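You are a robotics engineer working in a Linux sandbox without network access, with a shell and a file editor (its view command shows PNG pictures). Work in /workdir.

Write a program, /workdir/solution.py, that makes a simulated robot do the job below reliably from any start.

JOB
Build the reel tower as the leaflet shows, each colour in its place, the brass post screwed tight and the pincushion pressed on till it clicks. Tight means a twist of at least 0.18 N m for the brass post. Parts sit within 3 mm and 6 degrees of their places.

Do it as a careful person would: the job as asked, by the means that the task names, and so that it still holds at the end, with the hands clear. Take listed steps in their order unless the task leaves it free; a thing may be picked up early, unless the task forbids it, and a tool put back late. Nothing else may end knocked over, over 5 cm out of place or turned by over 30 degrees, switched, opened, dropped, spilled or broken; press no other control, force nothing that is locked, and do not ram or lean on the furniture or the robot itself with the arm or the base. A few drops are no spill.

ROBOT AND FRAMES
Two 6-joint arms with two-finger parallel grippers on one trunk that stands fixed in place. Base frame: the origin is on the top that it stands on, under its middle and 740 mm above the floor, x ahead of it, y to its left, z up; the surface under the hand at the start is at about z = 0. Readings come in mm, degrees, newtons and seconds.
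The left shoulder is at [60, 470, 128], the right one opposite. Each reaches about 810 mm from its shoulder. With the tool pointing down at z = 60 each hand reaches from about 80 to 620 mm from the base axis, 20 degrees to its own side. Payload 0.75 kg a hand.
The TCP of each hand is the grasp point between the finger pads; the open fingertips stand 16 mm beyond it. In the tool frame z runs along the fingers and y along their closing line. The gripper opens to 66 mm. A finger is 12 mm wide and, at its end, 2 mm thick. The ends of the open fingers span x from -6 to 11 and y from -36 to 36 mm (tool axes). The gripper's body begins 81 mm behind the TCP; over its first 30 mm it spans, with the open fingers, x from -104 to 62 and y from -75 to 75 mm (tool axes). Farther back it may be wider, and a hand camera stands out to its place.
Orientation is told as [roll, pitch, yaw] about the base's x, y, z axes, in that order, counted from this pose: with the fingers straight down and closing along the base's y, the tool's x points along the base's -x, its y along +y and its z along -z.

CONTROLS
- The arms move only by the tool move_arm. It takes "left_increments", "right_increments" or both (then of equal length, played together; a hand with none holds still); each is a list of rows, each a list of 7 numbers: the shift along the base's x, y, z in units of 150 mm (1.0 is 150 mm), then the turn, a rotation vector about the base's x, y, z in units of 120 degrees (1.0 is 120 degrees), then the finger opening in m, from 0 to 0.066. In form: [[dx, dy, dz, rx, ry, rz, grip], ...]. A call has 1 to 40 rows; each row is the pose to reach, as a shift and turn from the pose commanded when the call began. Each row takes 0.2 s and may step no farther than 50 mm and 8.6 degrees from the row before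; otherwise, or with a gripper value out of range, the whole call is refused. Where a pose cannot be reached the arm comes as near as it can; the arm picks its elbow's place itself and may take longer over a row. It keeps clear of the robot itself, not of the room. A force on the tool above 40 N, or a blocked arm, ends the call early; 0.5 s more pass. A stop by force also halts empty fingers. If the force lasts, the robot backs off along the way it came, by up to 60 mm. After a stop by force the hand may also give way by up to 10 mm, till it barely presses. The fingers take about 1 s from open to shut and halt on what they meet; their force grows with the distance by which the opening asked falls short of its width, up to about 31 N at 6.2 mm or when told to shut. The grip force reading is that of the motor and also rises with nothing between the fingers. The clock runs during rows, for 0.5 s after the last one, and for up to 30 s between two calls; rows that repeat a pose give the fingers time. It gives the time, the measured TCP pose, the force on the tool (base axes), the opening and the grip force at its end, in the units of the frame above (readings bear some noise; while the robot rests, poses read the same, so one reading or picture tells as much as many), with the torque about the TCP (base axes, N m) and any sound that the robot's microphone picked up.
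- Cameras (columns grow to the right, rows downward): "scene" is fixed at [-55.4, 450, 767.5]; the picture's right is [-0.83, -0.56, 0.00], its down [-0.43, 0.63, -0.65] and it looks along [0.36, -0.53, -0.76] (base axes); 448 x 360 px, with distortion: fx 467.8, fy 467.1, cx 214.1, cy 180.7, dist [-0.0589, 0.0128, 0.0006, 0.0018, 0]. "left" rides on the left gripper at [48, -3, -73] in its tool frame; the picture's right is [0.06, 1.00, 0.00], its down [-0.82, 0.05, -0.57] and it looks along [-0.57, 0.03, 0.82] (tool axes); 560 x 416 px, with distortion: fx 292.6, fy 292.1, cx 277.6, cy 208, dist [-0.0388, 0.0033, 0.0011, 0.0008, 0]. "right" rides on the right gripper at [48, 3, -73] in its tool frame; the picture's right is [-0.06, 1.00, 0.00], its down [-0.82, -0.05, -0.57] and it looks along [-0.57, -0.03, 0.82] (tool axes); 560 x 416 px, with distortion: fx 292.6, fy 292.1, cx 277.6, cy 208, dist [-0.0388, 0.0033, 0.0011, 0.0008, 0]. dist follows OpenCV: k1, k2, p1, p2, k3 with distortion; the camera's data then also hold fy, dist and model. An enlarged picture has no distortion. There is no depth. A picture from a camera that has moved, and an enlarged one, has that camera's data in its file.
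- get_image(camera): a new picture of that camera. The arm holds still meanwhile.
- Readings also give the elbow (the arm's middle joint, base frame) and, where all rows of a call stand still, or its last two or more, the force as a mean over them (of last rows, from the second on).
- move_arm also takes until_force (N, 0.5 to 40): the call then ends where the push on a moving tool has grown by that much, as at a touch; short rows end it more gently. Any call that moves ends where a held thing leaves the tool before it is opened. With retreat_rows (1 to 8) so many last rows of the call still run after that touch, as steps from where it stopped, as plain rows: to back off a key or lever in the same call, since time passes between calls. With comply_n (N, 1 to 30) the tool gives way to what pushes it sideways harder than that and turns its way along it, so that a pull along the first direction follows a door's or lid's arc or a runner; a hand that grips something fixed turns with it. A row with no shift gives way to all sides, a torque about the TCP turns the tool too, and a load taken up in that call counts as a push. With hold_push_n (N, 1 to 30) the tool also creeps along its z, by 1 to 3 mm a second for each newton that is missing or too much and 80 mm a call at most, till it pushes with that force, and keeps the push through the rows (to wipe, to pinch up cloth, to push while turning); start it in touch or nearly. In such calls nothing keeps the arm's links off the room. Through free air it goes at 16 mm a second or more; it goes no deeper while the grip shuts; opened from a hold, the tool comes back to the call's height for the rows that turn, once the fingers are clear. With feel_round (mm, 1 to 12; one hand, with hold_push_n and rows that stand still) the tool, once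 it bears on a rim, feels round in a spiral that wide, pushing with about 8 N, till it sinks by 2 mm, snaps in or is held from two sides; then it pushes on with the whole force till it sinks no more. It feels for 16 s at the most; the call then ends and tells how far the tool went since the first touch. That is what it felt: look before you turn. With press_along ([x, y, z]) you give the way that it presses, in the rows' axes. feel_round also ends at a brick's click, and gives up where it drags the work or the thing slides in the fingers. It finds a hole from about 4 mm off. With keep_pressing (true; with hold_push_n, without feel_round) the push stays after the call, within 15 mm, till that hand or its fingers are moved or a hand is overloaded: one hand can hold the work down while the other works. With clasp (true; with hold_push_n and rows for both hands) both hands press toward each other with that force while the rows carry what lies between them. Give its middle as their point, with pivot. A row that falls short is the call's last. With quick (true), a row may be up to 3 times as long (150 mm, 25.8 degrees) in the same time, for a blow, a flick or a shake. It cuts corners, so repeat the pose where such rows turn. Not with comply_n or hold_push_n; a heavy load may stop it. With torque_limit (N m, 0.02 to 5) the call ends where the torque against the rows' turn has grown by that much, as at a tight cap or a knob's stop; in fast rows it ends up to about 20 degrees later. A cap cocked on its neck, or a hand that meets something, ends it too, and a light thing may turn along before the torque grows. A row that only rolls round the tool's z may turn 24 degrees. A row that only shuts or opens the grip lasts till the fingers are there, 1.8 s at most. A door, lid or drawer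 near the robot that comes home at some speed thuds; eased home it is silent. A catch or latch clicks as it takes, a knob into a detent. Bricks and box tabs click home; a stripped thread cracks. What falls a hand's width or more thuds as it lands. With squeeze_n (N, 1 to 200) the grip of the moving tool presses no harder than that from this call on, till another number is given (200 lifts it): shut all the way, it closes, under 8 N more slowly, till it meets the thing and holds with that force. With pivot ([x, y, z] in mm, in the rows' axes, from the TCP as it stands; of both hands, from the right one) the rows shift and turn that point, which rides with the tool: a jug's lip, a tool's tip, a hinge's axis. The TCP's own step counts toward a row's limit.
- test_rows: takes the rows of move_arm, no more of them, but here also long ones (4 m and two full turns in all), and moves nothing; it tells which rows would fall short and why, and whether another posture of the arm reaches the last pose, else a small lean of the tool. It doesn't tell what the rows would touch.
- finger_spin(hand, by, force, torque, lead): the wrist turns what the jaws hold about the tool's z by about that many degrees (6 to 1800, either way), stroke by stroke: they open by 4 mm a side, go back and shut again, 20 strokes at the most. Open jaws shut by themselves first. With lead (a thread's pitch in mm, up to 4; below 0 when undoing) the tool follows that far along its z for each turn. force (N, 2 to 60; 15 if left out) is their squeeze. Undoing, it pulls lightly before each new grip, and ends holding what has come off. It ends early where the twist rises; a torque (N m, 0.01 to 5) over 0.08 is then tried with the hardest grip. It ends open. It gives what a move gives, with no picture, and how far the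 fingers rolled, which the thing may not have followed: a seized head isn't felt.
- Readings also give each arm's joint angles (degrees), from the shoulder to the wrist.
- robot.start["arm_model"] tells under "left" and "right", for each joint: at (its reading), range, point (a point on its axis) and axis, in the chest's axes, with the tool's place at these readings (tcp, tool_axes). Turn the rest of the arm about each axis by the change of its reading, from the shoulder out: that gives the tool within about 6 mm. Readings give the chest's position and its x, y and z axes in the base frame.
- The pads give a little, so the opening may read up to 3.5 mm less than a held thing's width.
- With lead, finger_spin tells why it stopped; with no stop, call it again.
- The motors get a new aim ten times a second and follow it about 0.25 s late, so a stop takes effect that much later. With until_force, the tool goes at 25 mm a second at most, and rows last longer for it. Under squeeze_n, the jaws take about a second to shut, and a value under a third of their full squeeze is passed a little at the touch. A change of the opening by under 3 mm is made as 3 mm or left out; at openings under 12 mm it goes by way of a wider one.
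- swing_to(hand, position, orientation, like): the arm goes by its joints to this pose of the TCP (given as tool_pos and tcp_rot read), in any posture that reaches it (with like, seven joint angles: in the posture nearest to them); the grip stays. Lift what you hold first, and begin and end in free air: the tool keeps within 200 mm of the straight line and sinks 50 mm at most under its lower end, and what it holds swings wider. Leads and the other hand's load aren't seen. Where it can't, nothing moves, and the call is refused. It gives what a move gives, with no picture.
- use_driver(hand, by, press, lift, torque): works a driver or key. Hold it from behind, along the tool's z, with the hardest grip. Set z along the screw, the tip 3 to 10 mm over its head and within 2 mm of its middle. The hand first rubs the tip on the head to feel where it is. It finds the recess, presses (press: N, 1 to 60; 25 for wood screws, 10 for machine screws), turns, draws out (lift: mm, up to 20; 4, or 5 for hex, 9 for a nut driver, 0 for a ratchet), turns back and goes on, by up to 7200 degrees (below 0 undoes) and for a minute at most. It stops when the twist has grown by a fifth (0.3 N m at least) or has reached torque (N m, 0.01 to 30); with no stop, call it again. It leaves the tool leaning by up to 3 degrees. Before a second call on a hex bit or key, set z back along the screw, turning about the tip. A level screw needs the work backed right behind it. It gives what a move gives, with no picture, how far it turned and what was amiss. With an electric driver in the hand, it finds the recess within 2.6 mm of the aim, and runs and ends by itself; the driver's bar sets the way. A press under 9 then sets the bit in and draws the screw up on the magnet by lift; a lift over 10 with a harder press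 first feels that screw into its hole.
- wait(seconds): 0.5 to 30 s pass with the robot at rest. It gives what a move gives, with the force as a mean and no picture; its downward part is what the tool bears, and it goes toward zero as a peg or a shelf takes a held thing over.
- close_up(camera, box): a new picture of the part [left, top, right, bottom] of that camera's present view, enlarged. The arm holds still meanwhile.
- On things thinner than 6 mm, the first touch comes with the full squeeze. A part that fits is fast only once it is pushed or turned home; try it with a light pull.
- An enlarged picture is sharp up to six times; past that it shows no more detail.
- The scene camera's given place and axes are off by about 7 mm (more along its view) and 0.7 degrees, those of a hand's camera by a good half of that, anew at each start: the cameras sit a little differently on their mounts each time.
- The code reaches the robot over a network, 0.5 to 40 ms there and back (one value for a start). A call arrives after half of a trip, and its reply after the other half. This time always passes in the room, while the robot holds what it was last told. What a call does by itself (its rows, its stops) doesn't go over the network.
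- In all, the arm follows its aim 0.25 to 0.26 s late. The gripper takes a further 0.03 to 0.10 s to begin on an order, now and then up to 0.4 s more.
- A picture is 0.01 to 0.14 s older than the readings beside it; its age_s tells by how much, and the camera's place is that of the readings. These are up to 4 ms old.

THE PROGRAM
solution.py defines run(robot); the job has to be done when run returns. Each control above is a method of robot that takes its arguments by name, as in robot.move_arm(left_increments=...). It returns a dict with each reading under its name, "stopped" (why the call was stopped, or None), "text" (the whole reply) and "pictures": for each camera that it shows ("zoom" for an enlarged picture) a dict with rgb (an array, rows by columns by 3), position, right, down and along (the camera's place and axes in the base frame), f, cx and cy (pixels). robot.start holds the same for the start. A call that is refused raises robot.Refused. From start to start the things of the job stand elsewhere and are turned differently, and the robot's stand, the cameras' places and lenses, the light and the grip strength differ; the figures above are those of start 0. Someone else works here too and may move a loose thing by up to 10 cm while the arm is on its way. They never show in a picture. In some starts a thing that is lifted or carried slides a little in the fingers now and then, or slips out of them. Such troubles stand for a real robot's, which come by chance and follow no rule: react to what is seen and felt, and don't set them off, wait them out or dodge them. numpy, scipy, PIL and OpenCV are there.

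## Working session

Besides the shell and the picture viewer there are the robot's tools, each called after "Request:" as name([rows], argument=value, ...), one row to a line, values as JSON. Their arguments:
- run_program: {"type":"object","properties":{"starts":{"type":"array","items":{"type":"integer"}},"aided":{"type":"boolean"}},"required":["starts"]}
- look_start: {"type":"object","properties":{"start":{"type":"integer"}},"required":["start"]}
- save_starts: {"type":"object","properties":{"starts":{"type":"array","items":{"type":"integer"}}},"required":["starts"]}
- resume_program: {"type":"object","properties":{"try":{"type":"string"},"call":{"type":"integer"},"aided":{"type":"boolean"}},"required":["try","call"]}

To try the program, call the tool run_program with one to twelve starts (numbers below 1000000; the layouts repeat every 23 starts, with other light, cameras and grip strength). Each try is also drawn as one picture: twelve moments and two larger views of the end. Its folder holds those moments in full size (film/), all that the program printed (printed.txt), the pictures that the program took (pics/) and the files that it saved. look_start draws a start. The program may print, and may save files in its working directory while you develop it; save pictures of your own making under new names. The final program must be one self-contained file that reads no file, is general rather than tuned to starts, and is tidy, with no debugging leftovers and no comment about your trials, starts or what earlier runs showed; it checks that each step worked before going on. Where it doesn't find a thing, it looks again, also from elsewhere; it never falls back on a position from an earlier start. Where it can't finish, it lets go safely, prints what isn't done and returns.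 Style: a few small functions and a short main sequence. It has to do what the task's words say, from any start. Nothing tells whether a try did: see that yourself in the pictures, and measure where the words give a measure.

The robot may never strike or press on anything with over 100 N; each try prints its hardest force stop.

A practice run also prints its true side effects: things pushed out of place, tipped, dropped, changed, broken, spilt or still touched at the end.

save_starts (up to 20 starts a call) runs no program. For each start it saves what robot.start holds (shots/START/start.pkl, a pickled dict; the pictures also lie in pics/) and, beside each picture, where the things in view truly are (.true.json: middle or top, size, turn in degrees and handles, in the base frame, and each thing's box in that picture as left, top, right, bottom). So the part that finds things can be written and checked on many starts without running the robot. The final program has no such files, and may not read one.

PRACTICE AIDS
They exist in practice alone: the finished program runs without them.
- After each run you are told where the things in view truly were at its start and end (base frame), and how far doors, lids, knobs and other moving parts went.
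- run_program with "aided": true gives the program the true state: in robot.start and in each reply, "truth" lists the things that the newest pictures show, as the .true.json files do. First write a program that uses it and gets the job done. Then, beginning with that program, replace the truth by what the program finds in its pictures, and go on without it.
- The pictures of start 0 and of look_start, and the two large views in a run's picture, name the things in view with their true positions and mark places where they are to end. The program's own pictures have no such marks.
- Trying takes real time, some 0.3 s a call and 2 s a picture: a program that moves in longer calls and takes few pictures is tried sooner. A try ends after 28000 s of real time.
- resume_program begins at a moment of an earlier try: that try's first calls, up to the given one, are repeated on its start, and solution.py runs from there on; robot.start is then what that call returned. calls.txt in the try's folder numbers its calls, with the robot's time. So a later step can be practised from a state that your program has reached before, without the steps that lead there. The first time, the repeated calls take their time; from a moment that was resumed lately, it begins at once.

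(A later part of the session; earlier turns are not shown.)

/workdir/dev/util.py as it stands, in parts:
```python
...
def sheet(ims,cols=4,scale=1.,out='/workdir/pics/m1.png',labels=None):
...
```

```bash
cd /workdir; cat src/g_handling.py src/h_main.py; cat dev/common.py dev/off.py
```

```text
# ------------------------------------------------------------------ handling

TIGHT, SLIPPING = .29, .24  # N m as the wrist reads it, with its own friction: aimed at, and enough if the fingers slip
SCREWING_GRIP = tilted(43 * Z) @ inverse(pose(4 * Z))  # on the post's axis
FITTING_GRIPS = {POST: [SCREWING_GRIP], COLUMN: COLUMN.grips[:3]}  # from the others, the column's turn is not seen


def tenon_contrast(view, frame):
    """How clearly a picture shows the long edges of the column's upper tenon at this pose."""
    across, along = np.meshgrid(np.linspace(4.75, 6.85, 8), np.linspace(-6.5, 6.5, 27))
    total = 0
    for angle, height in itertools.product((60, 180, 300), (88.2, 101.3)):
        points = moved(frame, across[..., None] * heading(angle) + along[..., None] * heading(angle + 90) + height * Z)
        seen = ~view.hidden(points[:, 4], [(COLUMN.shape, frame)]) & view.shows(view.project(points[:, 4]))
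        steps = np.diff(np.log(view.colours(view.project(points)).clip(0) + 20), axis=1)[seen].clip(-.04, .04)
        total += length(steps.sum(0), axis=-1).max()
    return total


def refit(bench, part, views, spread, reaches, pivot):
    """Corrects a part's pose from pictures, and returns the share of its lines that they bear out."""
    before = part.frame  # dev
    part.frame, support = fit(part.kind.shape, part.frame, views, freedom(part.frame, pivot, spread), reaches, bench.shapes(part))
    if part.kind is COLUMN and part.loose and not part.lying:
        contrasts = [tenon_contrast(views[-1], spun(part.frame, angle)) for angle in range(-60, 60)]
        part.frame = spun(part.frame, gaussian_filter1d(contrasts, 1.5, mode="wrap").argmax() - 60)
        note("   tenon", round(max(contrasts), 1), round(np.median(contrasts), 1))  # dev
    note("refit", part, views, bench.shapes(part), before, support)  # dev
    return support


def anchor(bench, arm, views):
    """Takes the arm's remaining error at this posture from how the foot appears."""
    foot, known = bench.foot, bench.foot.frame
    if refit(bench, foot, views[:1], [2.5, 2.5, 2, .3, .3, .4], (7, 2.5, 1), pose(arm.tool[:3, 3])) > .45:
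        correction = known @ inverse(foot.frame)
        arm.drift = correction @ arm.drift
        for view in views:
            view.move(correction)
    foot.frame = known


def look_at_load(bench, arm, views):
    """Measures how the load sits in the fingers, where it may have slid or swung."""
    part, pads, results = arm.held, arm.tool @ pose(9 * Z), []
    for swing, slide in itertools.product((0, -10, 10, -20, 20, -35, 35, -50, 50), (0, -8, 8)):
        part.frame = pads @ pose(rotation=turn(swing * Y)) @ inverse(pads) @ arm.load @ pose(slide * Z)
        support = refit(bench, part, views if results else views[1:], [2, .8, 2, 2.5, 4, 2], (8, 3, 1.2), pads)
        results.append((support - .08 * bool(results), part.frame))
        if support > (.85 if part.kind is PEG else .62):
            break
    support, part.frame = max(results, key=lambda result: result[0])
    if support < .4 or not arm.holding:
        raise Trouble(f"the {part.name} is no longer seen in the fingers")
    arm.in_hand = inverse(arm.tool) @ part.frame


def grasp(bench, plan):
    """Looks at a part from close by and grips it."""
    arm, part = plan.arm, plan.seat.part
    part.frame, tool, arm.span = plan.start, plan.start @ plan.grip, part.kind.width(plan.grip)
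    arm.opening = min(arm.span + GAPE, WIDE_OPEN)
    bench.travel(arm, shifted(tool, -APPROACH * tool[:3, 2]))
    view = arm.look(part.middle + 1.3 * (part.corners - part.middle))
    if refit(bench, part, [view], [4, 4, 2.5, 1.5, 1.5, 3], (10, 3, 1.2), pose(part.middle)) < .5:
        part.forget()
        raise Trouble(f"the {part.name} is not where it was")
    arm.glide(turned_like(part.frame, plan.start, part.kind.step) @ plan.grip, within=1.8)
    arm.held, arm.in_hand = part, inverse(arm.tool) @ part.frame
    arm.grip(0)
    note("say", arm, "gripped")  # dev
    if not arm.holding:
        raise Trouble(f"the fingers missed the {part.name}")


def sighting_pose(bench, arm, tool, mouth):
    """A pose near this one from which the load does not hide the mouth."""
    points, back = bench.obstacles(arm.held), inverse(arm.in_hand)
    for shift in [0 * X] + [size * way for size in (10, 20, 30, 40) for way in heading(np.arange(0, 360, 45))]:
        near = shifted(tool, shift)
        eye, rim = arm.mount()[:3, 3], moved(inverse(near), mouth + ring(4, 0))
        hidden = arm.held.kind.shape.hides(moved(back, eye), moved(back, rim)) | fingers(arm.width).hides(eye, rim)
        joints = arm.joints_for(near)
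        if hidden.mean() < .4 and joints is not None and bench.clearance(arm, joints, points, arm.width, True)[0] > 8:
            return near
    return tool


def sight_seat(bench, arm, seat, goal):
    """Brings the load over its seat and measures both; gives the goal as measured."""
    part, base = arm.held, seat.base
    for _ in range(3):
        mouth = shifted(goal, (seat.depth + seat.lead) * Z)
        bench.travel(arm, sighting_pose(bench, arm, shifted(mouth, 13 * Z) @ inverse(arm.in_hand), mouth[:3, 3]))
        part.frame = arm.load
        views = [arm.look(), arm.look(np.r_[part.corners, mouth[:3, 3] + np.r_[ring(12, 0), ring(12, -seat.lead)]])]
        if seat.depth and base is not bench.rack:
            anchor(bench, arm, views)
        look_at_load(bench, arm, views)
        if seat.depth:
            spread = {FOOT: [.6, .6, .4, 0, 0, 0], RACK: [3, 3, 2, 0, 0, 1]}.get(base.kind, [.6, .6, .4, .8, .8, 1.5])
            refit(bench, base, views, spread, (5 * spread[0], 1.2), pose(base.frame[:3, 3]))
        wanted, plan = seat.turned_like(part.frame), bench.plan_with_load(arm, seat)
        if plan.cost == np.inf:
            break
        goal = plan.goal
        if abs(difference(wanted, goal)).max() < 1 and angle_between(part.frame[:3, 2], goal[:3, 2]) < 10:
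            return goal
    raise Trouble(f"the {part.name} sits badly in the fingers")


def press(arm, goal, push):
    """Pushes the load down to its goal; gives the height that is left."""
    arm.glide(shifted(goal, -Z) @ inverse(arm.in_hand), 7, push=push)
    note("say", arm, f"home {push} left {arm.load[2, 3] - goal[2, 3]:.1f}")  # dev
    return arm.load[2, 3] - goal[2, 3]


def slides_home(arm, seat, goal):
    """Pushes the load lightly down its seat; tells whether it goes as far as it should."""
    lefts = (press(arm, shifted(goal, seat.snug * Z), push) for push in (0, 5, 10))
    return any(left < allowed for left, allowed in zip(lefts, (1.5, 2.5, 4)))


def sinks(arm, mouth):
    """Lowers the load on the mouth of its seat; tells whether it seems to go in."""
    for depth, push in (arm.load[2, 3] - mouth[2] + 6, 0), (2, 7):
        arm.lower_shoulder(depth, push)
        note("say", arm, f"push {push} sunk {mouth[2] - arm.load[2, 3]:.1f} off {(arm.load[:3, 3] - mouth).round(1)}")  # dev
        if mouth[2] - arm.load[2, 3] > 4:
            return True
    return False


def enter(bench, arm, seat, goal):
    """Brings the load into or onto its seat; gives the goal as measured."""
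    gap = 4.
    for _ in range(6):
        goal = sight_seat(bench, arm, seat, goal)
        mouth = moved(goal, seat.depth * Z)
        hover = pose(mouth + gap * Z, goal[:3, :3]) @ inverse(arm.in_hand)
        if seat.lead:
            arm.glide(shifted(hover, seat.lead * Z), within=1.8)
        arm.glide(hover, within=3)
        if not seat.depth:
            press(arm, goal, 2)
            return goal
        arm.line_up(mouth, gap, .7)
        if sinks(arm, mouth) and slides_home(arm, seat, goal):
            return goal
        note("look", arm, mouth + ring(25, 0), "miss")  # dev
        arm.glide(shifted(hover, (seat.lead + 4) * Z), push=0)
    raise Trouble(f"the {arm.held.name} does not go in")


def click_on(arm, goal):
    """Presses harder and harder till the click is heard."""
    for push in range(10, 36, 5):
        press(arm, goal, push)
        if "snap" in arm.heard or "click" in arm.heard:
            return
    raise Trouble(f"the {arm.held.name} does not click")


def tighten(arm):
    """Turns on by small steps with the hardest grip; tells whether the twist has come up."""
    arm.grip(0)
    twists = [0]
    while arm.rolled < JOINT_HIGH[5] - 4 and len(twists) < (12 if twists[-1] < .1 else 32):
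        twists.append(arm.roll(1.5, .75)[arm.side + "_wrist_torque"] @ -arm.tool[:3, 2])
        note("   twist", round(twists[-1], 2), arm.joints.round(1), arm.width)  # dev
        if np.mean(twists[-2:]) > TIGHT:
            return True
    return np.mean(twists[-5:]) > SLIPPING


def screw_tight(arm, goal):
    """Runs the post down stroke by stroke, with a grip that slips before it can do harm, and tightens it."""
    for _ in range(12):
        arm.grip(0, squeeze=12)
        note("say", arm, f"stroke at {difference(goal @ SCREWING_GRIP, arm.tool)[:3]}")  # dev
        if not arm.holding:
            break
        stopped = arm.rolled < 140 and arm.roll(145 - arm.rolled, 8, sink=4, torque_limit=.07)["stopped"]
        note("say", arm, f"rolled {arm.rolled:.0f} {arm.reply[arm.side + '_wrist_torque']} {difference(goal @ SCREWING_GRIP, arm.tool)[:3]}")  # dev
        arm.relax()
        if stopped and tighten(arm) and arm.holding:
            return
        arm.relax()
        arm.grip(arm.span + 12)
        arm.roll(-145 - arm.rolled, 23)
        arm.glide(pose(moved(goal, SCREWING_GRIP[:3, 3]), axes(-Z, arm.tool[:3, 1])), within=1.2, push=0)
    raise Trouble(f"the {arm.held.name} does not get tight")


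def let_go(arm):
    """Opens the fingers a little, without a push left in the arm, and draws the hand up and back."""
    if arm.held:
        arm.relax()
        arm.grip(max(arm.width, arm.span - 1) + 14)
        arm.held = None
    arm.glide(shifted(arm.tool, 25 * Z), push=0)


def release(bench, arm, part, goal):
    """Leaves the part at its goal and looks at how it stands."""
    part.frame = goal
    let_go(arm)
    back = shifted(arm.tool, -25 * arm.tool[:3, 2])
    if arm.line_path(arm.tool, back):
        arm.glide(back)
    if refit(bench, part, [arm.look(part.corners)], [1, 1, 3, 1.5, 1.5, 3], (6, 2, 1), pose(goal[:3, 3])) < .5:
        part.frame = goal
        raise Trouble(f"the {part.name} is not seen where it was put")


# ------------------------------------------------------------------ building

FOOT_COLOURS, TIER_COLOURS = ("yellow", "orange", "red", "blue", "green"), ("pink", "purple", "white")
EASY, REGRIP = 30., 12.  # a plan's cost under which no better one is looked for, and that of one more grip
MOST_TRIES = 9


def pegs_and_reels(bench, base, holes, colours, depth):
    """The leaflet's two steps for the holes of the foot or the tier."""
    pegs, reels = [], []
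    for hole, colour in sorted(zip(holes, colours), key=lambda pair: pair[0][1]):
        peg = bench.add(f"peg for the {colour} reel", PEG, "walnut")
        pegs.append(Seat(peg, base, pose(hole - depth * Z), depth))
        reels.append(Seat(bench.add(f"{colour} reel", REEL, colour), peg, pose(depth * Z), 62 - depth))
    return [pegs, reels]


def leaflet_steps(bench):
    """The seats of each step of the leaflet."""
    column, tier = bench.add("column", COLUMN, "wood"), bench.add("tier", TIER, "wood")
    post, cushion = bench.add("brass post", POST, "brass"), bench.add("pincushion", CUSHION, "velvet")
    return [*pegs_and_reels(bench, bench.foot, FOOT_HOLES, FOOT_COLOURS, 14),
            [Seat(column, bench.foot, pose(-13 * Z), 13)],
            [Seat(tier, column, pose(88 * Z), 13.5, 13.5)],
            [Seat(post, column, pose(102 * Z), 13, snug=5)],
            *pegs_and_reels(bench, tier, TIER_HOLES + 14 * Z, TIER_COLOURS, 11),
            [Seat(cushion, post, pose(52 * Z), 8, snug=2.5)]]


def spare_seats(bench, part, lying=False):
    """Free places to put a part for a new grip, the roomiest first: the mat or, to stand a peg, the rack's holes."""
    points, seats = bench.obstacles(part), []
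    if part.kind is PEG and not lying:
        seats = [Seat(part, bench.rack, pose(hole), 12.5) for hole in RACK_HOLES if bench.rack.frame is not None]
        return [seat for seat in seats if length(points - moved(seat.frame, 40 * Z), axis=1).min() > 15]
    spots = box_corners(*(np.arange(low + 40, high - 39, 30) for low, high in MAT.T), [-FOOT_HEIGHT])
    for place, skew in itertools.product(moved(bench.foot.frame, spots), (35, -35) if lying else [0]):
        outward = bearing(place - bench.right.shoulder)
        rotation = turn((outward + skew) * Z) @ turn(-90 * lying * Y)
        frame = pose(place - (rotation @ part.kind.middle) * [1, 1, 0] - (part.kind.shape.corners @ rotation[2]).min() * Z, rotation)
        taken = np.r_[moved(frame, part.kind.shape.corners[::9]), [place + 70 * rotation[:, 2]]]
        room = KDTree(taken[:, :2]).query(points[:, :2], distance_upper_bound=90)[0].clip(0, 90).min()
        joints = bench.right.joints_for(tilted(place + 70 * Z, outward))
        if room > 15 and joints is not None:
            seats.append((bench.awkwardness(joints) - room / 7, Seat(part, bench.foot, inverse(bench.foot.frame) @ frame)))
    chosen = []
    for _, seat in sorted(seats, key=lambda pair: pair[0]):
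        chosen += [seat] * all(length(seat.offset - other.offset) > 45 for other in chosen)
    return chosen[:8]


def upright_plan(bench, seat):
    """The way straight to the seat or, where that is awkward, to a place where the part stands for a new grip."""
    best = bench.plan(seat, FITTING_GRIPS.get(seat.part.kind))
    for spare in spare_seats(bench, seat.part):
        if best.cost > EASY:
            plan = bench.plan(spare)
            best = cheapest([best, dataclasses.replace(plan, cost=plan.cost + REGRIP)])
    return best


def choose_plan(bench, seat):
    """The next move for a part; one that lies where it cannot well be stood up is first laid somewhere else."""
    part, best = seat.part, upright_plan(bench, seat)
    for spare in spare_seats(bench, part, lying=True) if part.lying else []:
        if best.cost > 2 * EASY and (plan := bench.plan(spare)).cost < best.cost:
            before, part.frame = part.frame, plan.goal
            plan.cost += upright_plan(bench, seat).cost
            best, part.frame = cheapest([best, plan]), before
    return best


def put_aside(bench, arm, seat, goal):
    release(bench, arm, seat.part, enter(bench, arm, seat, goal))


def fit_part(bench, seat):
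    """Puts a part in its seat and checks it there, or only puts it aside where it needs another grip."""
    part = seat.part
    locate(bench, part)
    started, plan = seat.started, choose_plan(bench, seat)
    note("plan", "started" if started else "", part, plan)  # dev
    if plan.cost == np.inf:
        raise Trouble(f"no hand can get at the {part.name}")
    arm = plan.arm
    grasp(bench, plan)
    arm.heard, goal = "", seat.turned_like(part.frame)
    if started:
        slides_home(arm, seat, goal)
    else:
        arm.glide(shifted(arm.tool, 28 * Z), push=0)
        if plan.seat is not seat:
            return put_aside(bench, arm, plan.seat, plan.goal)
        goal = enter(bench, arm, seat, plan.goal)
    if seat.snug:
        {POST: screw_tight, CUSHION: click_on}[part.kind](arm, goal)
    release(bench, arm, part, goal)
    if not seat.has_part(2.5):
        raise Trouble(f"the {part.name} is not home")
    part.frame, part.loose = turned_like(part.frame, seat.frame, part.kind.symmetry), False


def lay_down(bench, arm):
    """Puts the load on a free place: upright if the hand can do that, else on its side, else as it is."""
    part = arm.held
    for lying in [False, True][:1 + bool(part.kind.lying_grips)]:
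        plan = cheapest(bench.plan_with_load(arm, seat, 0) for seat in spare_seats(bench, part, lying))
        if plan.cost < 2 * EASY and arm.holding:
            with contextlib.suppress(Trouble):
                put_aside(bench, arm, plan.seat, plan.goal)
        if not arm.holding:
            return
    spot = spare_seats(bench, dataclasses.replace(part, kind=REEL))[0].frame[:3, 3]
    lowest = np.r_[moved(arm.load, part.kind.shape.corners), moved(arm.tool, hand_shape(round(arm.width)).corners)][:, 2].min()
    tool = shifted(arm.tool, spot - [*arm.load[:2, 3], lowest])
    bench.travel(arm, shifted(tool, 40 * Z))
    arm.glide(tool, push=0)


def recover(bench, seat):
    """Gets the hands empty after a mishap, and notes where to look for what they held."""
    for arm in bench.arms:
        part = arm.held
        if part is None:
            continue
        with contextlib.suppress(Trouble):
            arm.grip(0)
            part.frame = arm.load
            if arm.holding and not (part is seat.part and seat.started):
                arm.glide(shifted(arm.tool, 25 * Z), push=0)
                lay_down(bench, arm)
        if arm.held:
            part.frame, holding = arm.load, arm.holding
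            if part is seat.part and length(part.frame[:2, 3] - seat.frame[:2, 3]) < 8:
                part.frame = seat.turned_like(part.frame)
            elif not holding:
                part.forget()
            with contextlib.suppress(Trouble):
                let_go(arm)


def build(bench, steps):
    """Works through the leaflet's steps in their order, trying again after each mishap."""
    for seats in steps:
        while pending := [seat for seat in seats if seat.part.loose]:
            seat = min(pending, key=lambda seat: seat.tries)
            note("step", bench, steps, seat)  # dev
            if seat.tries >= MOST_TRIES:
                raise Trouble(f"the {seat.part.name} cannot be fitted")
            seat.tries += 1
            try:
                fit_part(bench, seat)
            except Trouble as trouble:
                print(f"Trying again: {trouble}.")
                note("TROUBLE", trouble)  # dev
                recover(bench, seat)


def run(robot):
    bench = Bench(robot)
    steps = leaflet_steps(bench)
    try:
        calibrate(bench)
        survey(bench)
        build(bench, steps)
    except Trouble as trouble:
        print(f"Stopping: {trouble}.")
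    for arm in bench.arms * 2:
        with contextlib.suppress(Trouble):
            bench.park(arm)
    undone = [seat.part.name for seats in steps for seat in seats if seat.part.loose]
    print("Not fitted: " + ", ".join(undone) + "." if undone else "The tower is built.")
np.set_printoptions(precision=2,suppress=True,linewidth=200)
import time as _time
SHOTS=[];T0=_time.process_time();ROBOT_=[]
def draw(view,items,s=1,label='',others=()):
    im=cv2.resize(view.rgb.clip(0,255).astype('u1'),None,fx=s,fy=s,interpolation=cv2.INTER_CUBIC)
    for k,(shape,frame) in enumerate(items):
        sc=EdgeScan(view,shape,frame,1,list(others)+items[:k]+items[k+1:])
        ok=(sc.strength*(abs(sc.place)*sc.step<max(.25*sc.scale,.8))).max(1)>.25 if len(sc.pixels) else []
        for p,k in zip(sc.pixels,ok): cv2.circle(im,tuple(((p*s+(s-1)/2)*16).round().astype(int).tolist()),18,(0,255,0) if k else (255,0,255),-1,cv2.LINE_AA,4)
    cv2.putText(im,label,(3,16),0,.55,(0,255,255),2)
    return im
def shot(view,items=(),label='',others=()):
    SHOTS.append(label);cv2.imwrite(f'v{len(SHOTS):03d}.jpg',draw(view,list(items),1,f'{len(SHOTS)} {label}',others)[...,::-1]);return len(SHOTS)
FOLLOWS=[];FITS=[]
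_view_of=Arm.view_of
def _tagged(self,picture):
    v=_view_of(self,picture);v.n=self.robot.n;v.w=self.width;return v
Arm.view_of=_tagged
def out(*a): open('dev.txt','a').write(' '.join(str(x) for x in a)+'\n')
def note(what,*a):
    if what=='follow':
        arm,q,d,free=a;FOLLOWS.append((arm.side,q,d,free,arm.joints.copy(),arm.give.copy(),arm.robot.n))
    elif what=='guess': pass
    elif what=='line_up': out('    line',a[0],round(a[1],1))
    elif what=='refit':
        part,views,others,before,s=a
        FITS.append((len(SHOTS)+1,part.name,[(v.n,v.frame,v.occluders[0][1],v.w) for v in views],before,part.frame,s))
        out(f'   v{shot(views[-1],[(part.kind.shape,part.frame)],part.name,others)}',part.name,f'{s:.2f}',difference(before,part.frame).round(1))
    elif what=='inspect':
        part,views,frame,w=a
        out(f'   v{shot(views[0])},v{shot(views[1],[(part.kind.shape,frame)],part.name)} inspect',part.name,f'{w:.2f}',difference(part.frame,frame).round(1))
    elif what=='found': out('   found',a[0].name,round(a[1],2),a[0].middle.round(),a[0].frame[:3,2])
    elif what=='plan':
        tag,part,p=a
        out('  plan',tag,part.name,round(p.cost,1),*(() if p.arm is None else (p.arm.side,round(angle_between(p.grip[:3,2],-Z)*np.sign(.01-p.grip[2,0])),p.arm.joints_for(p.start@p.grip).round(),p.arm.joints_for(p.goal@p.grip).round(),'at',part.middle.round(),part.frame[:3,2])))
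    elif what=='step':
        B,steps,seat=a;r=B.right.robot
        out('==',seat.part.name,'try',seat.tries,'#',r.n,'t',max(x.reply['clock'] for x in B.arms),'cpu',round(_time.process_time()-T0));checkpoint(B,steps)
    elif what=='foot': out(f'   v{shot(a[0],[(FOOT.shape,a[1])],"foot")} foot',round(a[2],2),a[1][:3,3],a[3])
    elif what=='say': say(*a)
    elif what=='look': out('   v',shot(a[0].look(a[1]),[],a[2]))
    elif what=='calibrated': pass
    else: out(what,*a)
def checkpoint(B,steps):
    parts=[(p.frame,p.last,p.loose) for p in B.parts]
    arms=[{**a.__dict__,'robot':None,'held':a.held and B.parts.index(a.held),'lens':{**a.lens,'rgb':a.lens['rgb']}} for a in B.arms]
    import gzip;pickle.dump((parts,arms,[s.tries for st in steps for s in st]),gzip.open(f'ck{B.right.robot.n}.pkl','wb',1))
def restore(robot,path):
    import gzip;parts,arms,tries=pickle.load(gzip.open(path,'rb'))
    global Arm
    A=Arm;Arm=lambda *a:A.__new__(A);B=Bench(robot);Arm=A;steps=leaflet_steps(B);B.surveyed=True
    for p,x in zip(B.parts,parts): p.frame,p.last,p.loose=x
    for a,d in zip(B.arms,arms): a.__dict__.update(d);a.robot=robot;a.held=None if a.held is None else B.parts[a.held]
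    for s,t in zip([s for st in steps for s in st],tries): s.tries=t
    if robot: robot.n=int(path.split('ck')[-1][:-4])
    return B,steps
def say(arm,tag,r=None):
    r=r or arm.reply;s=arm.side
    out('  ',tag,'#',arm.robot.n,'t',r['clock'],'F',r[s+'_contact_force'],'w',r[s+'_grip_width'],r[s+'_finger_force'],r['stopped'] or '',{k:v for k,v in r.items() if not k.startswith(('left','right','chest')) and k not in('clock','text','pictures','stopped','truth')} or '')
final_run=run
def body(robot): final_run(robot)
def run(robot):
    robot=Rec(robot)
    try: body(robot)
    except Exception:
        import traceback;out(traceback.format_exc());raise
    finally: robot.save();pickle.dump(FOLLOWS,open('follows.pkl','wb'));pickle.dump(FITS,open('fits.pkl','wb'));out('END cpu',round(_time.process_time()-T0))
"""offline helpers on top of src"""
import sys,glob,os; sys.path.insert(0,'/workdir/dev')
exec(''.join(open(f).read() for f in sorted(glob.glob('/workdir/src/[a-y]_*.py'))))
from util import *
def fake(log,d):
    class R: start=dict(log[0]['res'])
    R.start['pictures']={c:dict(p,rgb=np.array(Image.open(f'{d}/pics/000_{c}.png').convert('RGB'))) for c,p in R.start['pictures'].items()}
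    return R
def viewof(arm,l):
    arm.take_readings(l['state'],np.array(l['state'][arm.side+'_joint angles'])[[0,1,3,4,5,6]])
    return arm.view_of(picof(l))
def draw(view,items,s=1):
    im=cv2.resize(view.rgb.clip(0,255).astype('u1'),None,fx=s,fy=s,interpolation=cv2.INTER_CUBIC)
    for shape,frame in items:
        sc=EdgeScan(view,shape,frame,1)
        ok=(sc.strength*(abs(sc.place)*sc.step<max(.25*sc.scale,.8))).max(1)>.25 if len(sc.pixels) else []
        for p,k in zip(sc.pixels,ok): cv2.circle(im,tuple(((p*s+(s-1)/2)*16).round().astype(int).tolist()),18,(0,255,0) if k else (255,0,255),-1,cv2.LINE_AA,4)
    return im
def plane(view,O,U,V,ur,vr,s,grid=5):
    a,b=np.meshgrid(np.arange(*ur,1/s),np.arange(*vr,1/s)[::-1])
    im=view.colours(view.project(O+a[...,None]*U+b[...,None]*V)).clip(0,255).astype('u1');H,W=a.shape
    for u in range(int(np.ceil(ur[0]/grid))*grid,int(ur[1]),grid):
        for v in range(int(np.ceil(vr[0]/grid))*grid,int(vr[1]),grid):
            c=(int(round((u-ur[0])*s)),int(round(H-1-(v-vr[0])*s)))
            cv2.circle(im,c,2 if u%10==0 and v%10==0 else 1,(255,0,0) if u==0 or v==0 else (0,255,255),-1)
            if u==0 and v%10==0: cv2.putText(im,str(v),(0,c[1]+4),0,.45,(0,255,0))
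    return im
def note(*a): pass
def survey_of(d):
    P,F,E=pickle.load(open(d+'/survey.pkl','rb'))
    return [View(p,fr,[(fingers(66,1.5),t)],g) for p,fr,t,g in P],F
def bench_at(run,n):
    import gzip
    d=rundir(run);cks=sorted(int(f.split('ck')[-1][:-4]) for f in glob.glob(d+'/ck*.pkl'));k=max([c for c in cks if c<=n] or cks[:1])
    parts,arms,tries=pickle.load(gzip.open(f'{d}/ck{k}.pkl','rb'))
    global Arm
    A=Arm;Arm=lambda *a:A.__new__(A);B=Bench(None);Arm=A;steps=leaflet_steps(B);B.surveyed=True
    for p,x in zip(B.parts,parts): p.frame,p.last,p.loose=x[:3]
    for a,dd in zip(B.arms,arms): a.__dict__.update(dd);a.held=None if a.held is None else B.parts[a.held]
    return B,steps
def view_at(B,log,n):
    l=[l for l in log if l['n']==n][0];arm=getattr(B,l['args']['camera']);arm.drift=np.eye(4)
    return arm,viewof(arm,l)
def fits(run): return {f[0]:f for f in pickle.load(open(rundir(run)+'/fits.pkl','rb'))}
_LOGS={}
def fviews(run,f):
    if run not in _LOGS: _LOGS[run]={l['n']:l for l in loadlog(run)}
    return [View(picof(_LOGS[run][n]),fr,[(fingers(w,1.5),t)]) for n,fr,t,w in f[2]]
def crop(view,pts,items,size=(420,560),gain=1.):
    px=view.project(pts);c=(px.min(0)+px.max(0))/2;s=min(np.array(size)/(np.ptp(px,axis=0)+1e-3));
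    M=np.array([[s,0,size[0]/2-s*c[0]],[0,s,size[1]/2-s*c[1]]])
    im=cv2.warpAffine((255*(view.rgb/255).clip(0,1)**gain).astype('u1'),M,size,flags=cv2.INTER_CUBIC)
    for shape,frame in items:
        sc=EdgeScan(view,shape,frame,1)
        ok=(sc.strength*(abs(sc.place)*sc.step<max(.25*sc.scale,.8))).max(1)>.25 if len(sc.pixels) else []
        for p,k in zip(sc.pixels,ok): cv2.circle(im,tuple(((M@[*p,1])*16).round().astype(int).tolist()),18,(0,255,0) if k else (255,0,255),-1,cv2.LINE_AA,4)
    return im
```

```bash
cd /workdir; cat dev/util.py dev/rec.py dev/sec.sh dev/cl.py dev/sub.py; ls runs | tail -30; du -sh runs; df -h . | tail -1
```

```text
import json,glob,pickle,numpy as np,cv2
from PIL import Image
np.set_printoptions(precision=2,suppress=True,linewidth=200)
def rundir(n): return sorted(glob.glob(f'/workdir/runs/{n}*'))[0]
def load(run,n,cam='*'):
    d=run if '/' in run else rundir(run)
    f=sorted(glob.glob(f'{d}/pics/{n:03d}_{cam}.png'))[0]
    p=json.load(open(f[:-4]+'.json'))
    p={k:(np.array(v) if isinstance(v,list) else v) for k,v in p.items()}
    p['rgb']=np.array(Image.open(f).convert('RGB'))
    return p
def rectify(pic,z,x0,x1,y0,y1,s):
    # top view, x up, y left
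    xs=np.arange(x1,x0,-1/s);ys=np.arange(y1,y0,-1/s)
    X,Y=np.meshgrid(xs,ys,indexing='ij')
    P=np.stack([X,Y,np.full_like(X,z)],-1)-pic['position']
    d=P@pic['along'];a=P@pic['right']/d;b=P@pic['down']/d
    if 'dist' in pic:
        k1,k2,p1,p2,k3=pic['dist'];r=a*a+b*b;g=1+k1*r+k2*r*r
        a,b=a*g+2*p1*a*b+p2*(r+2*a*a),b*g+p1*(r+2*b*b)+2*p2*a*b
    u=pic['cx']+pic['f']*a;v=pic['cy']+pic.get('fy',pic['f'])*b
    return cv2.remap(pic['rgb'],u.astype('f4'),v.astype('f4'),cv2.INTER_CUBIC)
def loadlog(run):
    d=run if '/' in run else rundir(run)
    log=pickle.load(open(d+'/log.pkl','rb'))
    fs=[f for f in sorted(glob.glob(d+'/pics/*.png'),key=lambda f:int(f.split('/')[-1].split('_')[0])) if not f.split('/')[-1].startswith('000')]
    k=0;state=log[0]['res']
    for l in log[1:]:
        if 'right_tool_pos' in l['res']: state=l['res']
        l['state']=state
        if l['name'] in('get_image','close_up'):
            l['file']=fs[k];k+=1
    return log
def picof(l):
    p=dict(list(l['res']['pictures'].values())[0]);p['rgb']=np.array(Image.open(l['file']).convert('RGB'));return p
def sheet(ims,cols=4,scale=1.,out='/workdir/pics/m1.png',labels=None):
    from PIL import ImageDraw
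    ims=[Image.open(i).convert('RGB') if isinstance(i,str) else Image.fromarray(np.clip(i,0,255).astype('u1')) for i in ims]
    ims=[i.resize((int(i.width*scale),int(i.height*scale)),Image.LANCZOS) for i in ims]
    w=max(i.width for i in ims);h=max(i.height for i in ims)
    M=Image.new('RGB',(w*cols,h*((len(ims)+cols-1)//cols)))
    for k,i in enumerate(ims):
        if labels: ImageDraw.Draw(i).text((3,3),str(labels[k]),fill=(0,255,0),font_size=14)
        M.paste(i,((k%cols)*w,(k//cols)*h))
    M.save(out)
def vs(run,ns,cols=4,scale=.75,out='/workdir/pics/m1.png'):
    d=run if '/' in run else rundir(run)
    sheet([f'{d}/v{n:03d}.jpg' for n in ns],cols,scale,out)
import pickle, time as _time
class Rec:
    """development wrapper: logs every call"""
    def __init__(s,robot):
        s.r=robot; s.start=robot.start; s.Refused=robot.Refused; s.log=[]; s.n=0
        s.log.append(dict(n=0,name='start',args={},res=s._strip(robot.start)))
    def _strip(s,res):
        o={k:v for k,v in res.items() if k not in('pictures','text')}
        o['text']=res.get('text','')
        o['pictures']={c:{a:b for a,b in p.items() if a!='rgb'} for c,p in res.get('pictures',{}).items()}
        return o
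    def __getattr__(s,name):
        f=getattr(s.r,name)
        def call(**kw):
            s.n+=1
            t=_time.time()
            res=f(**kw)
            s.log.append(dict(n=s.n,name=name,args=kw,res=s._strip(res),dt=_time.time()-t))
            return res
        return call
    def save(s):
        pickle.dump(s.log,open('log.pkl','wb'))
#!/bin/bash
# usage: sec.sh rundir 'start pattern' nlines width ; runs of fits of one part are folded to first and last
grep -v '^    line\|twist\|tenon' runs/$1/dev.txt | awk -v p="$2" '$0~p{f=1} f' | awk '{k=($1~/^v[0-9]+$/)? $2 $3 $4 $5 $6 : ""; sub(/[0-9]\.[0-9].*/,"",k); if(k!=""&&k==l){n++;h=$0}else{if(n>1)print "  ..."n-1" more"; if(n)print h; n=0; print}; l=k}' | head -${3:-40} | sed -E 's/ +/ /g; s/\[ /[/g; s/peg for the/peg/; s/-0\. /0 /g; s/-0\.\]/0]/; s/ t [0-9.]+ F/ F/; s/, / /g; s/ reel//' | cut -c1-${4:-150}
import sys; sys.path.insert(0,'/workdir/dev')
from util import *
log=loadlog(sys.argv[1]);a,b=int(sys.argv[2]),int(sys.argv[3]);s=sys.argv[4] if len(sys.argv)>4 else 'right'
for l in log:
    if a<=l['n']<=b:
        r=l['res'];A=l['args']
        if l['name']=='move_arm':
            rows=A.get(s+'_increments')
            if rows is None: print(l['n'],'other arm');continue
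            last=np.array(rows[-1]);x=f"{len(rows)}r {(last[:3]*150).round(1)} {(last[3:6]*120).round(1)} g{last[6]*1000:.0f} "+' '.join(f'{k}={v}' for k,v in A.items() if 'incr' not in k)
        else: x=l['name']+(' '+l['file'].split('/')[-1] if 'file' in l else '')
        if s+'_tool_pos' in r and l['name'] not in('get_image','close_up'): x+=f" | t{r['clock']} p{r[s+'_tool_pos']} r{r[s+'_tcp_rot']} F{r[s+'_contact_force']} T{r[s+'_wrist_torque']} w{r[s+'_grip_width']} {r[s+'_finger_force']} {r.get('stopped') or ''} {r.get('heard') or ''}"
        print(l['n'],x.replace('  ',' ').replace(', ',' '))
def sub(f,a,b,n=1):
    f='/workdir/'+f;s=open(f).read();assert a in s,(f,a);open(f,'w').write(s.replace(a,b) if n==0 else s.replace(a,b,n))
def between(f,a,b,new):
    f='/workdir/'+f;s=open(f).read();i=s.index(a);j=s.index(b,i) if b else len(s);open(f,'w').write(s[:i]+new+s[j:])
019_start18
019_start2
019_start20
019_start22
019_start5
019_start6
019_start7
019_start9
020_start0
020_start2
020_start7
020_start9
021_start13
021_start2
021_start20
021_start6
021_start7
021_start9
022_start1
022_start10
022_start11
022_start12
022_start13
022_start14
022_start15
022_start20
022_start3
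022_start4
022_start5
022_start8
2.8G	runs
/dev/vda        252G  4.3G   77G   6% /
```

```bash
cd /workdir; dev/sec.sh 022_start4 '== peg for the white' 70 130
```

```text
== peg white try 0 # 483 t 693.4 cpu 86
 v131,v132 inspect peg white 0.55 [0.3 3.5 -2.9 -0.1 0 0. ]
 plan peg white 3.2 right 24 [73. 52. 43. 0 59. -4.] [55. -9. 115. 2. 47. -8.] at [251. 156. 37.] [0 0. 1.]
 v133 peg white 0.96 [0.1 1.1 1.7 0.8 -0.2 0. ]
 gripped # 490 F [-2.0 -8.2 1.7] w 6.7 33.0 
 v134 foot 1.00 [-0.1 -0.9 -2. -0.1 0. 0 ]
 v135 peg white 0.96 [-1.7 -3.1 1. -0.9 1.7 0.3]
 v136 tier 0.90 [0.9 1.5 -0.3 -0.2 0. -3.3]
 push 0 sunk 5.1 off [0.3 0.4 -5.1] # 500 F [-0.4 -2.0 0.5] w 6.7 33.2 
 home 0 left 0.8 # 501 F [1.9 4.0 3.1] w 6.7 33.3 
 v137 peg white 0.97 [0.3 -0.1 1.1 0.3 0 0 ]
== peg pink try 0 # 506 t 716.0 cpu 87
 v138,v139 inspect peg pink 0.73 [0.2 3.1 -1.3 0.5 -0.1 0. ]
 plan peg pink 9.8 right 44 [69. 54. 47. 7. 33. -12.] [35. 26. 77. 39. 93. -116.] at [306. 203. 39.] [0 -0.01 1. ]
 v140 peg pink 0.99 [-0.2 0.8 1.4 0. 0.1 0. ]
 gripped # 513 F [-0.9 -3.0 1.4] w 6.7 33.6 
 v141 foot 0.87 [-0.6 -2.2 -0.2 -0.1 0. 0. ]
 v142 peg pink 0.95 [1.8 0.3 -0.6 -0.1 -0.5 0.2]
 v143 tier 0.59 [-1.4 0.5 -0.2 -0.1 -0.4 0.1]
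 push 0 sunk 0.4 off [1.2 1. -0.4] # 520 F [-3.2 -4.2 6.9] w 6.7 32.8 
 push 7 sunk 1.3 off [2.5 0.9 -1.3] # 521 F [-0.1 -0.9 5.2] w 6.7 33.7 
 v 144
 v145 foot 0.00 [0. 0. 0. 0. 0. 0.]
 v146 peg pink 1.00 [3.2 -1.9 0.4 -2.5 -4.1 0 ]
 v147 tier 0.87 [-0.5 2.2 -0.2 0.3 0.5 1.9]
 push 0 sunk -0.1 off [2.2 1.2 0.1] # 530 F [0.1 -0.9 6.5] w 6.7 33.2 
 push 7 sunk 4.9 off [3.3 -0.8 -4.9] # 531 F [-1.2 -2.1 0.9] w 6.7 32.6 
 home 0 left 3.4 # 532 F [7.3 4.2 2.9] w 6.7 33.0 
 home 5 left 2.1 # 533 F [-3.5 -2.8 6.0] w 6.7 33.3 
 v148 peg pink 1.00 [-0.6 -0.9 2. 0.3 0. 0 ]
== peg purple try 0 # 538 t 746.8 cpu 89
 v149,v150 inspect peg purple 0.69 [0. 2.1 -2.8 0.4 -0.1 0. ]
 plan peg purple 4.3 left 24 [56. -8. 138. -8. 27. 24.] [68. 32. 59. 0 65. 12.] at [251. 203. 37.] [0 -0.01 1. ]
 v151 peg purple 0.58 [0.5 -1.8 -1.3 -0.3 0.2 0. ]
 gripped # 549 F [0.9 -1.3 -0.6] w 6.5 33.2 
 v152 foot 0.97 [0.4 -1.5 -0.2 -0.1 0 0 ]
 v153 peg purple 0.62 [2.4 -2.6 0.3 -2.3 -1.5 -0.3]
 ...1 more
 v155 peg purple 0.92 [1.6 -1.3 -3.6 -0.9 -0.5 -0.4]
 v156 tier 0.21 [-0.3 -0.2 0 0.1 -0.3 -0.7]
 push 0 sunk -0.4 off [0.4 -1.6 0.4] # 557 F [-4.4 8.9 4.5] w 6.5 33.7 
 push 7 sunk -0.1 off [0.2 -1.1 0.1] # 558 F [-1.7 4.1 3.8] w 6.5 32.9 
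 v 157
 v158 foot 0.94 [0.1 0.3 -0.9 0. 0. 0. ]
 v159 peg purple 0.85 [-0.4 0.9 -0.2 2.3 1.2 0 ]
 ...25 more
 v185 peg purple 0.37 [-0.1 -2.1 0.3 -2.3 0.6 1.3]
 v186 tier 0.23 [-0.1 -0.3 0 0.4 -0.1 -0.9]
 push 0 sunk -1.1 off [-0.3 -0.4 1.1] # 568 F [-3.2 8.5 3.2] w 6.5 33.3 
 push 7 sunk -0.7 off [-0.4 0.3 0.7] # 569 F [-2.8 6.0 3.4] w 6.5 33.7 
 v 187
 v188 foot 1.00 [-0.1 -0.1 0.8 0 0. 0 ]
 v189 peg purple 0.92 [0 0. -0.1 0.2 0.1 0 ]
 v190 tier 0.25 [0 0.3 0 -0.5 -0.2 0.4]
 push 0 sunk -0.6 off [-0.1 -1.1 0.6] # 578 F [-2.5 8.8 4.3] w 6.5 33.2 
 push 7 sunk -0.3 off [-0.3 -0.4 0.3] # 579 F [-1.3 1.9 5.6] w 6.5 33.1 
 v 191
 v192 foot 1.00 [-0.3 0.2 -1.6 0. 0. 0 ]
 v193 peg purple 0.85 [0 0. 0 0.2 0.1 0 ]
 ...25 more
 v219 peg purple 0.34 [1.9 -0.3 1.4 0. -1.5 -1.4]
 v220 tier 0.24 [-0.2 -0.5 0. 0.4 0.1 -0.5]
 push 0 sunk -1.9 off [0.2 -1.1 1.9] # 588 F [-3.9 9.2 4.3] w 6.5 32.7 
 push 7 sunk -1.7 off [0.2 -1. 1.7] # 589 F [-0.2 0.1 6.5] w 6.5 32.7 
 v 221
 v222 foot 0.94 [0.4 0. 1.7 0 0 0. ]
 v223 peg purple 0.98 [-0.4 0.8 0.1 1.1 0.6 0. ]
 v224 tier 0.21 [0. 0.1 -0.1 -0.8 -0.3 -0.1]
 push 0 sunk -1.1 off [1. -1.3 1.1] # 599 F [-1.4 3.5 6.4] w 6.5 32.9 
 push 7 sunk -0.8 off [0.8 -0.7 0.8] # 600 F [-0.8 3.8 4.4] w 6.5 33.2 
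```

```bash
cd /workdir; for d in runs/022_*; do awk -v r=$d '/plan /{p=$0; getline; if($0~/peg/){ s=$0; sub(/.*reel /,"",s); split(s,a," "); if(a[1]<0.75){split(p,b," "); print substr(r,10), $1, a[1], b[8],b[9], s}} }' $d/dev.txt; done | sed -E 's/ +/ /g' | cut -c1-100; grep -h "plan .*peg" runs/022_*/dev.txt | wc -l
```

```text
start10 v72 0.43 left 12 0.43 [-2.4 -1.6 0.6 0.2 -0.2 0. ]
start10 v163 0.72 left 24 0.72 [ 1.4 -5. 0.7 -0.1 0.5 0. ]
start11 v24 0.62 left 24 0.62 [-0.7 -4.8 -2.1 0.3 0.3 -0. ]
start11 v180 0.70 left 24 0.70 [ 0.7 -1. 0.6 -0.4 -0.3 0. ]
start12 v55 0.48 left 12 0.48 [-2.7 -1.3 -0.2 0.2 -0.3 0. ]
start12 v172 0.74 left 24 0.74 [-0.1 -3.5 1.2 0.1 0.4 0. ]
start13 v56 0.63 left 12 0.63 [ 1.9 -4.3 -0.6 -0. -0.3 0. ]
start13 v143 0.65 left 24 0.65 [ 2.1 -2.2 -1.1 0. -0.5 0. ]
start20 v60 0.49 left 12 0.49 [ 1.4 -4.2 -3. -0.4 -0.7 0. ]
start20 v73 0.60 left 12 0.60 [ 1.7 -0.8 0.1 -0.2 -1.2 -0.2]
start20 v191 0.60 left 24 0.60 [ 1.4 -2.5 -1.2 0.1 0.1 0. ]
start3 v72 0.45 left 12 0.45 [ 1.1 -4.3 -2.7 -0.6 -0.1 0. ]
start3 v85 0.44 left 12 0.44 [ 0.2 -0.8 -0.2 -0.7 0.6 -0. ]
start3 v94 0.58 left 12 0.58 [ 2.4 -1. -0. 0.3 -1.3 -0.3]
start3 v211 0.44 left 24 0.44 [ 1.3 -2.8 -1.2 0.1 -0.3 0. ]
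start3 v278 0.51 left 24 0.51 [ 1. -3.6 -0.2 0.3 -0.4 -0. ]
start4 v151 0.58 left 24 0.58 [ 0.5 -1.8 -1.3 -0.3 0.2 0. ]
start8 v54 0.41 left 12 0.41 [-1.6 -1.1 0.2 0.1 0.2 0. ]
start8 v312 0.33 left -66 0.33 [ 1.6 1.3 -0.7 -1. -0.1 -2.2]
128
```

```bash
cd /workdir; python3 -c "
import sys;sys.path.insert(0,'dev')
from util import *
sheet([f'runs/022_start{s}/v{n:03d}.jpg' for s,n in [(3,72),(3,211),(8,54),(10,72),(12,55),(20,60),(11,24),(4,151)]],4,.85)"
```

```text
(no output)
```

View /workdir/pics/m1.png

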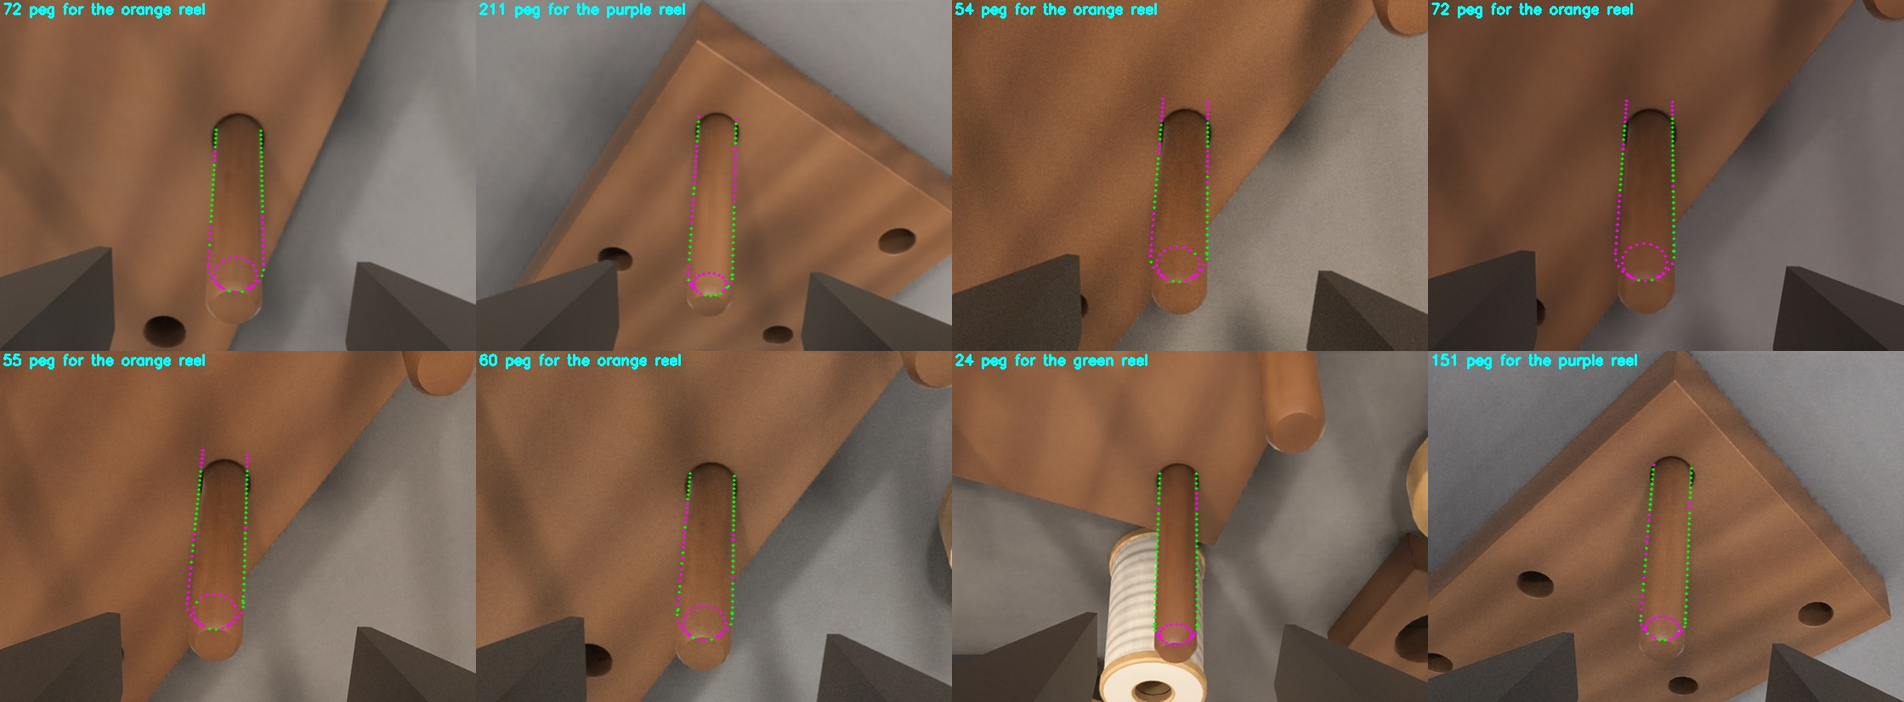

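```bash
cd /workdir; dev/sec.sh 022_start10 '== pincushion' 45 120; echo; grep TROUBLE runs/022_start15/dev.txt | cut -c1-100
```

```text
== pincushion try 0 # 649 t 864.5 cpu 95
 v189,v190 inspect pincushion 0.63 [-0.8 0.2 1.7 -0.4 0.2 -0.1]
 plan pincushion 5.3 right 0 [-9. -10. 144. -5. 34. 3.] [57. 14. 79. -4. 87. -7.] at [322. -520. 32.] [-0.21 0.05 0.98]
 v191 pincushion 0.63 [2.2 -1.4 0.9 -1.2 -1.8 -0.7]
 gripped # 657 F [1.5 -0.5 5.7] w 40.2 26.4 
 v192 foot 0.95 [0.4 0.4 -0.3 0. 0 -0.1]
 v193 pincushion 0.61 [-0.4 -1.6 -0.2 4.4 -2.6 0.1]
 ...2 more
 v196 pincushion 0.75 [-1.2 -3.1 -0.3 0.3 -0.6 0.1]
 v197 brass post 0.34 [-0.5 0.5 0.1 -0.6 -0.7 0. ]
 v198 foot 1.00 [-0.2 -0.3 0.1 0 0 0. ]
 v199 pincushion 0.87 [0.5 0.1 1.3 0.7 -2. 0.2]
 v200 brass post 0.79 [0.2 -0.6 -0.1 0.6 0.3 0 ]
 push 0 sunk -10.9 off [3.4 -1.3 10.9] # 680 F [-2.9 -6.3 18.6] w 38.4 27.3 
 push 7 sunk -10.9 off [3.7 -1.7 10.9] # 681 F [-3.2 -5.6 4.2] w 38.4 27.0 
 v 201
 v202 foot 1.00 [-0.1 -0.1 0.2 0 0 0 ]
 v203 pincushion 0.78 [-1.8 -1.1 0.5 -2.3 0.2 -0.7]
 v204 brass post 0.51 [0. 0 0 0. 0.2 0 ]
 push 0 sunk -1.0 off [8.8 -1.8 1. ] # 702 F [-0.1 -1.8 10.8] w 36.6 21.5 
 push 7 sunk -0.6 off [9.5 -2. 0.6] # 703 F [-1.6 -2.5 7.3] w 36.3 27.7 
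 v 205
 v206 foot 1.00 [0 0.1 -0.2 0. 0 0 ]
 v207 pincushion 0.75 [0.3 2.8 -2.5 2.1 0.2 -0.9]
 v208 brass post 0.80 [-0.2 0.1 0.1 0. -0.3 0. ]
 push 0 sunk -3.6 off [1.3 0.9 3.6] # 712 F [-3.5 -4.0 13.7] w 36.3 27.3 
 push 7 sunk -3.6 off [1.6 1.1 3.6] # 713 F [-0.9 -1.5 8.2] w 36.3 27.8 
 v 209
 v210 foot 0.97 [-0.2 -0.2 0.1 0 0 0. ]
 v211 pincushion 0.77 [-0.1 0.1 -0.2 0.3 0.5 0 ]
 v212 brass post 0.74 [0. -0.1 0.1 -0.1 0 0 ]
 push 0 sunk -4.7 off [0.7 -0.4 4.7] # 722 F [-3.0 -6.4 14.3] w 36.3 27.7 
 push 7 sunk -4.6 off [0.6 -0.6 4.6] # 723 F [-1.4 -0.9 9.3] w 36.3 27.6 
 v 213
 v214 foot 0.97 [0.2 0.1 0.1 0. 0 0 ]
 v215 pincushion 0.78 [-0.1 0.1 0.3 0.5 1. 0 ]
 v216 brass post 0.80 [0.1 -0.1 0 0.1 0.1 0 ]
 push 0 sunk -2.8 off [3.1 0.7 2.8] # 730 F [-1.3 -4.9 14.9] w 36.3 27.7 
 push 7 sunk -2.8 off [3.2 0.7 2.8] # 731 F [-1.2 -2.7 7.6] w 36.3 27.1 
 v 217
 v218 foot 0.95 [0.2 -0.1 -0.1 0 0 0. ]
 v219 pincushion 0.85 [0. 0. 0 0.2 0.4 0. ]
 v220 brass post 0.80 [0. -0.1 0 0.1 0.1 0 ]
 push 0 sunk -5.3 off [0.4 1.1 5.3] # 744 F [-2.8 -4.6 15.0] w 36.3 26.9 
 push 7 sunk -5.3 off [0.3 1. 5.3] # 745 F [-4.4 -6.8 4.7] w 36.3 27.5 

TROUBLE the right arm was stopped: stopped in row 4 (right hand): the held thing left the tool; the 
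TROUBLE the peg for the pink reel does not go in
TROUBLE the pincushion does not go in
TROUBLE the pincushion does not go in
TROUBLE the pincushion is not home
TROUBLE the pincushion does not click
TROUBLE the pincushion does not click
TROUBLE the pincushion does not click
TROUBLE the pincushion does not click
TROUBLE the pincushion does not click
TROUBLE the pincushion does not click
```

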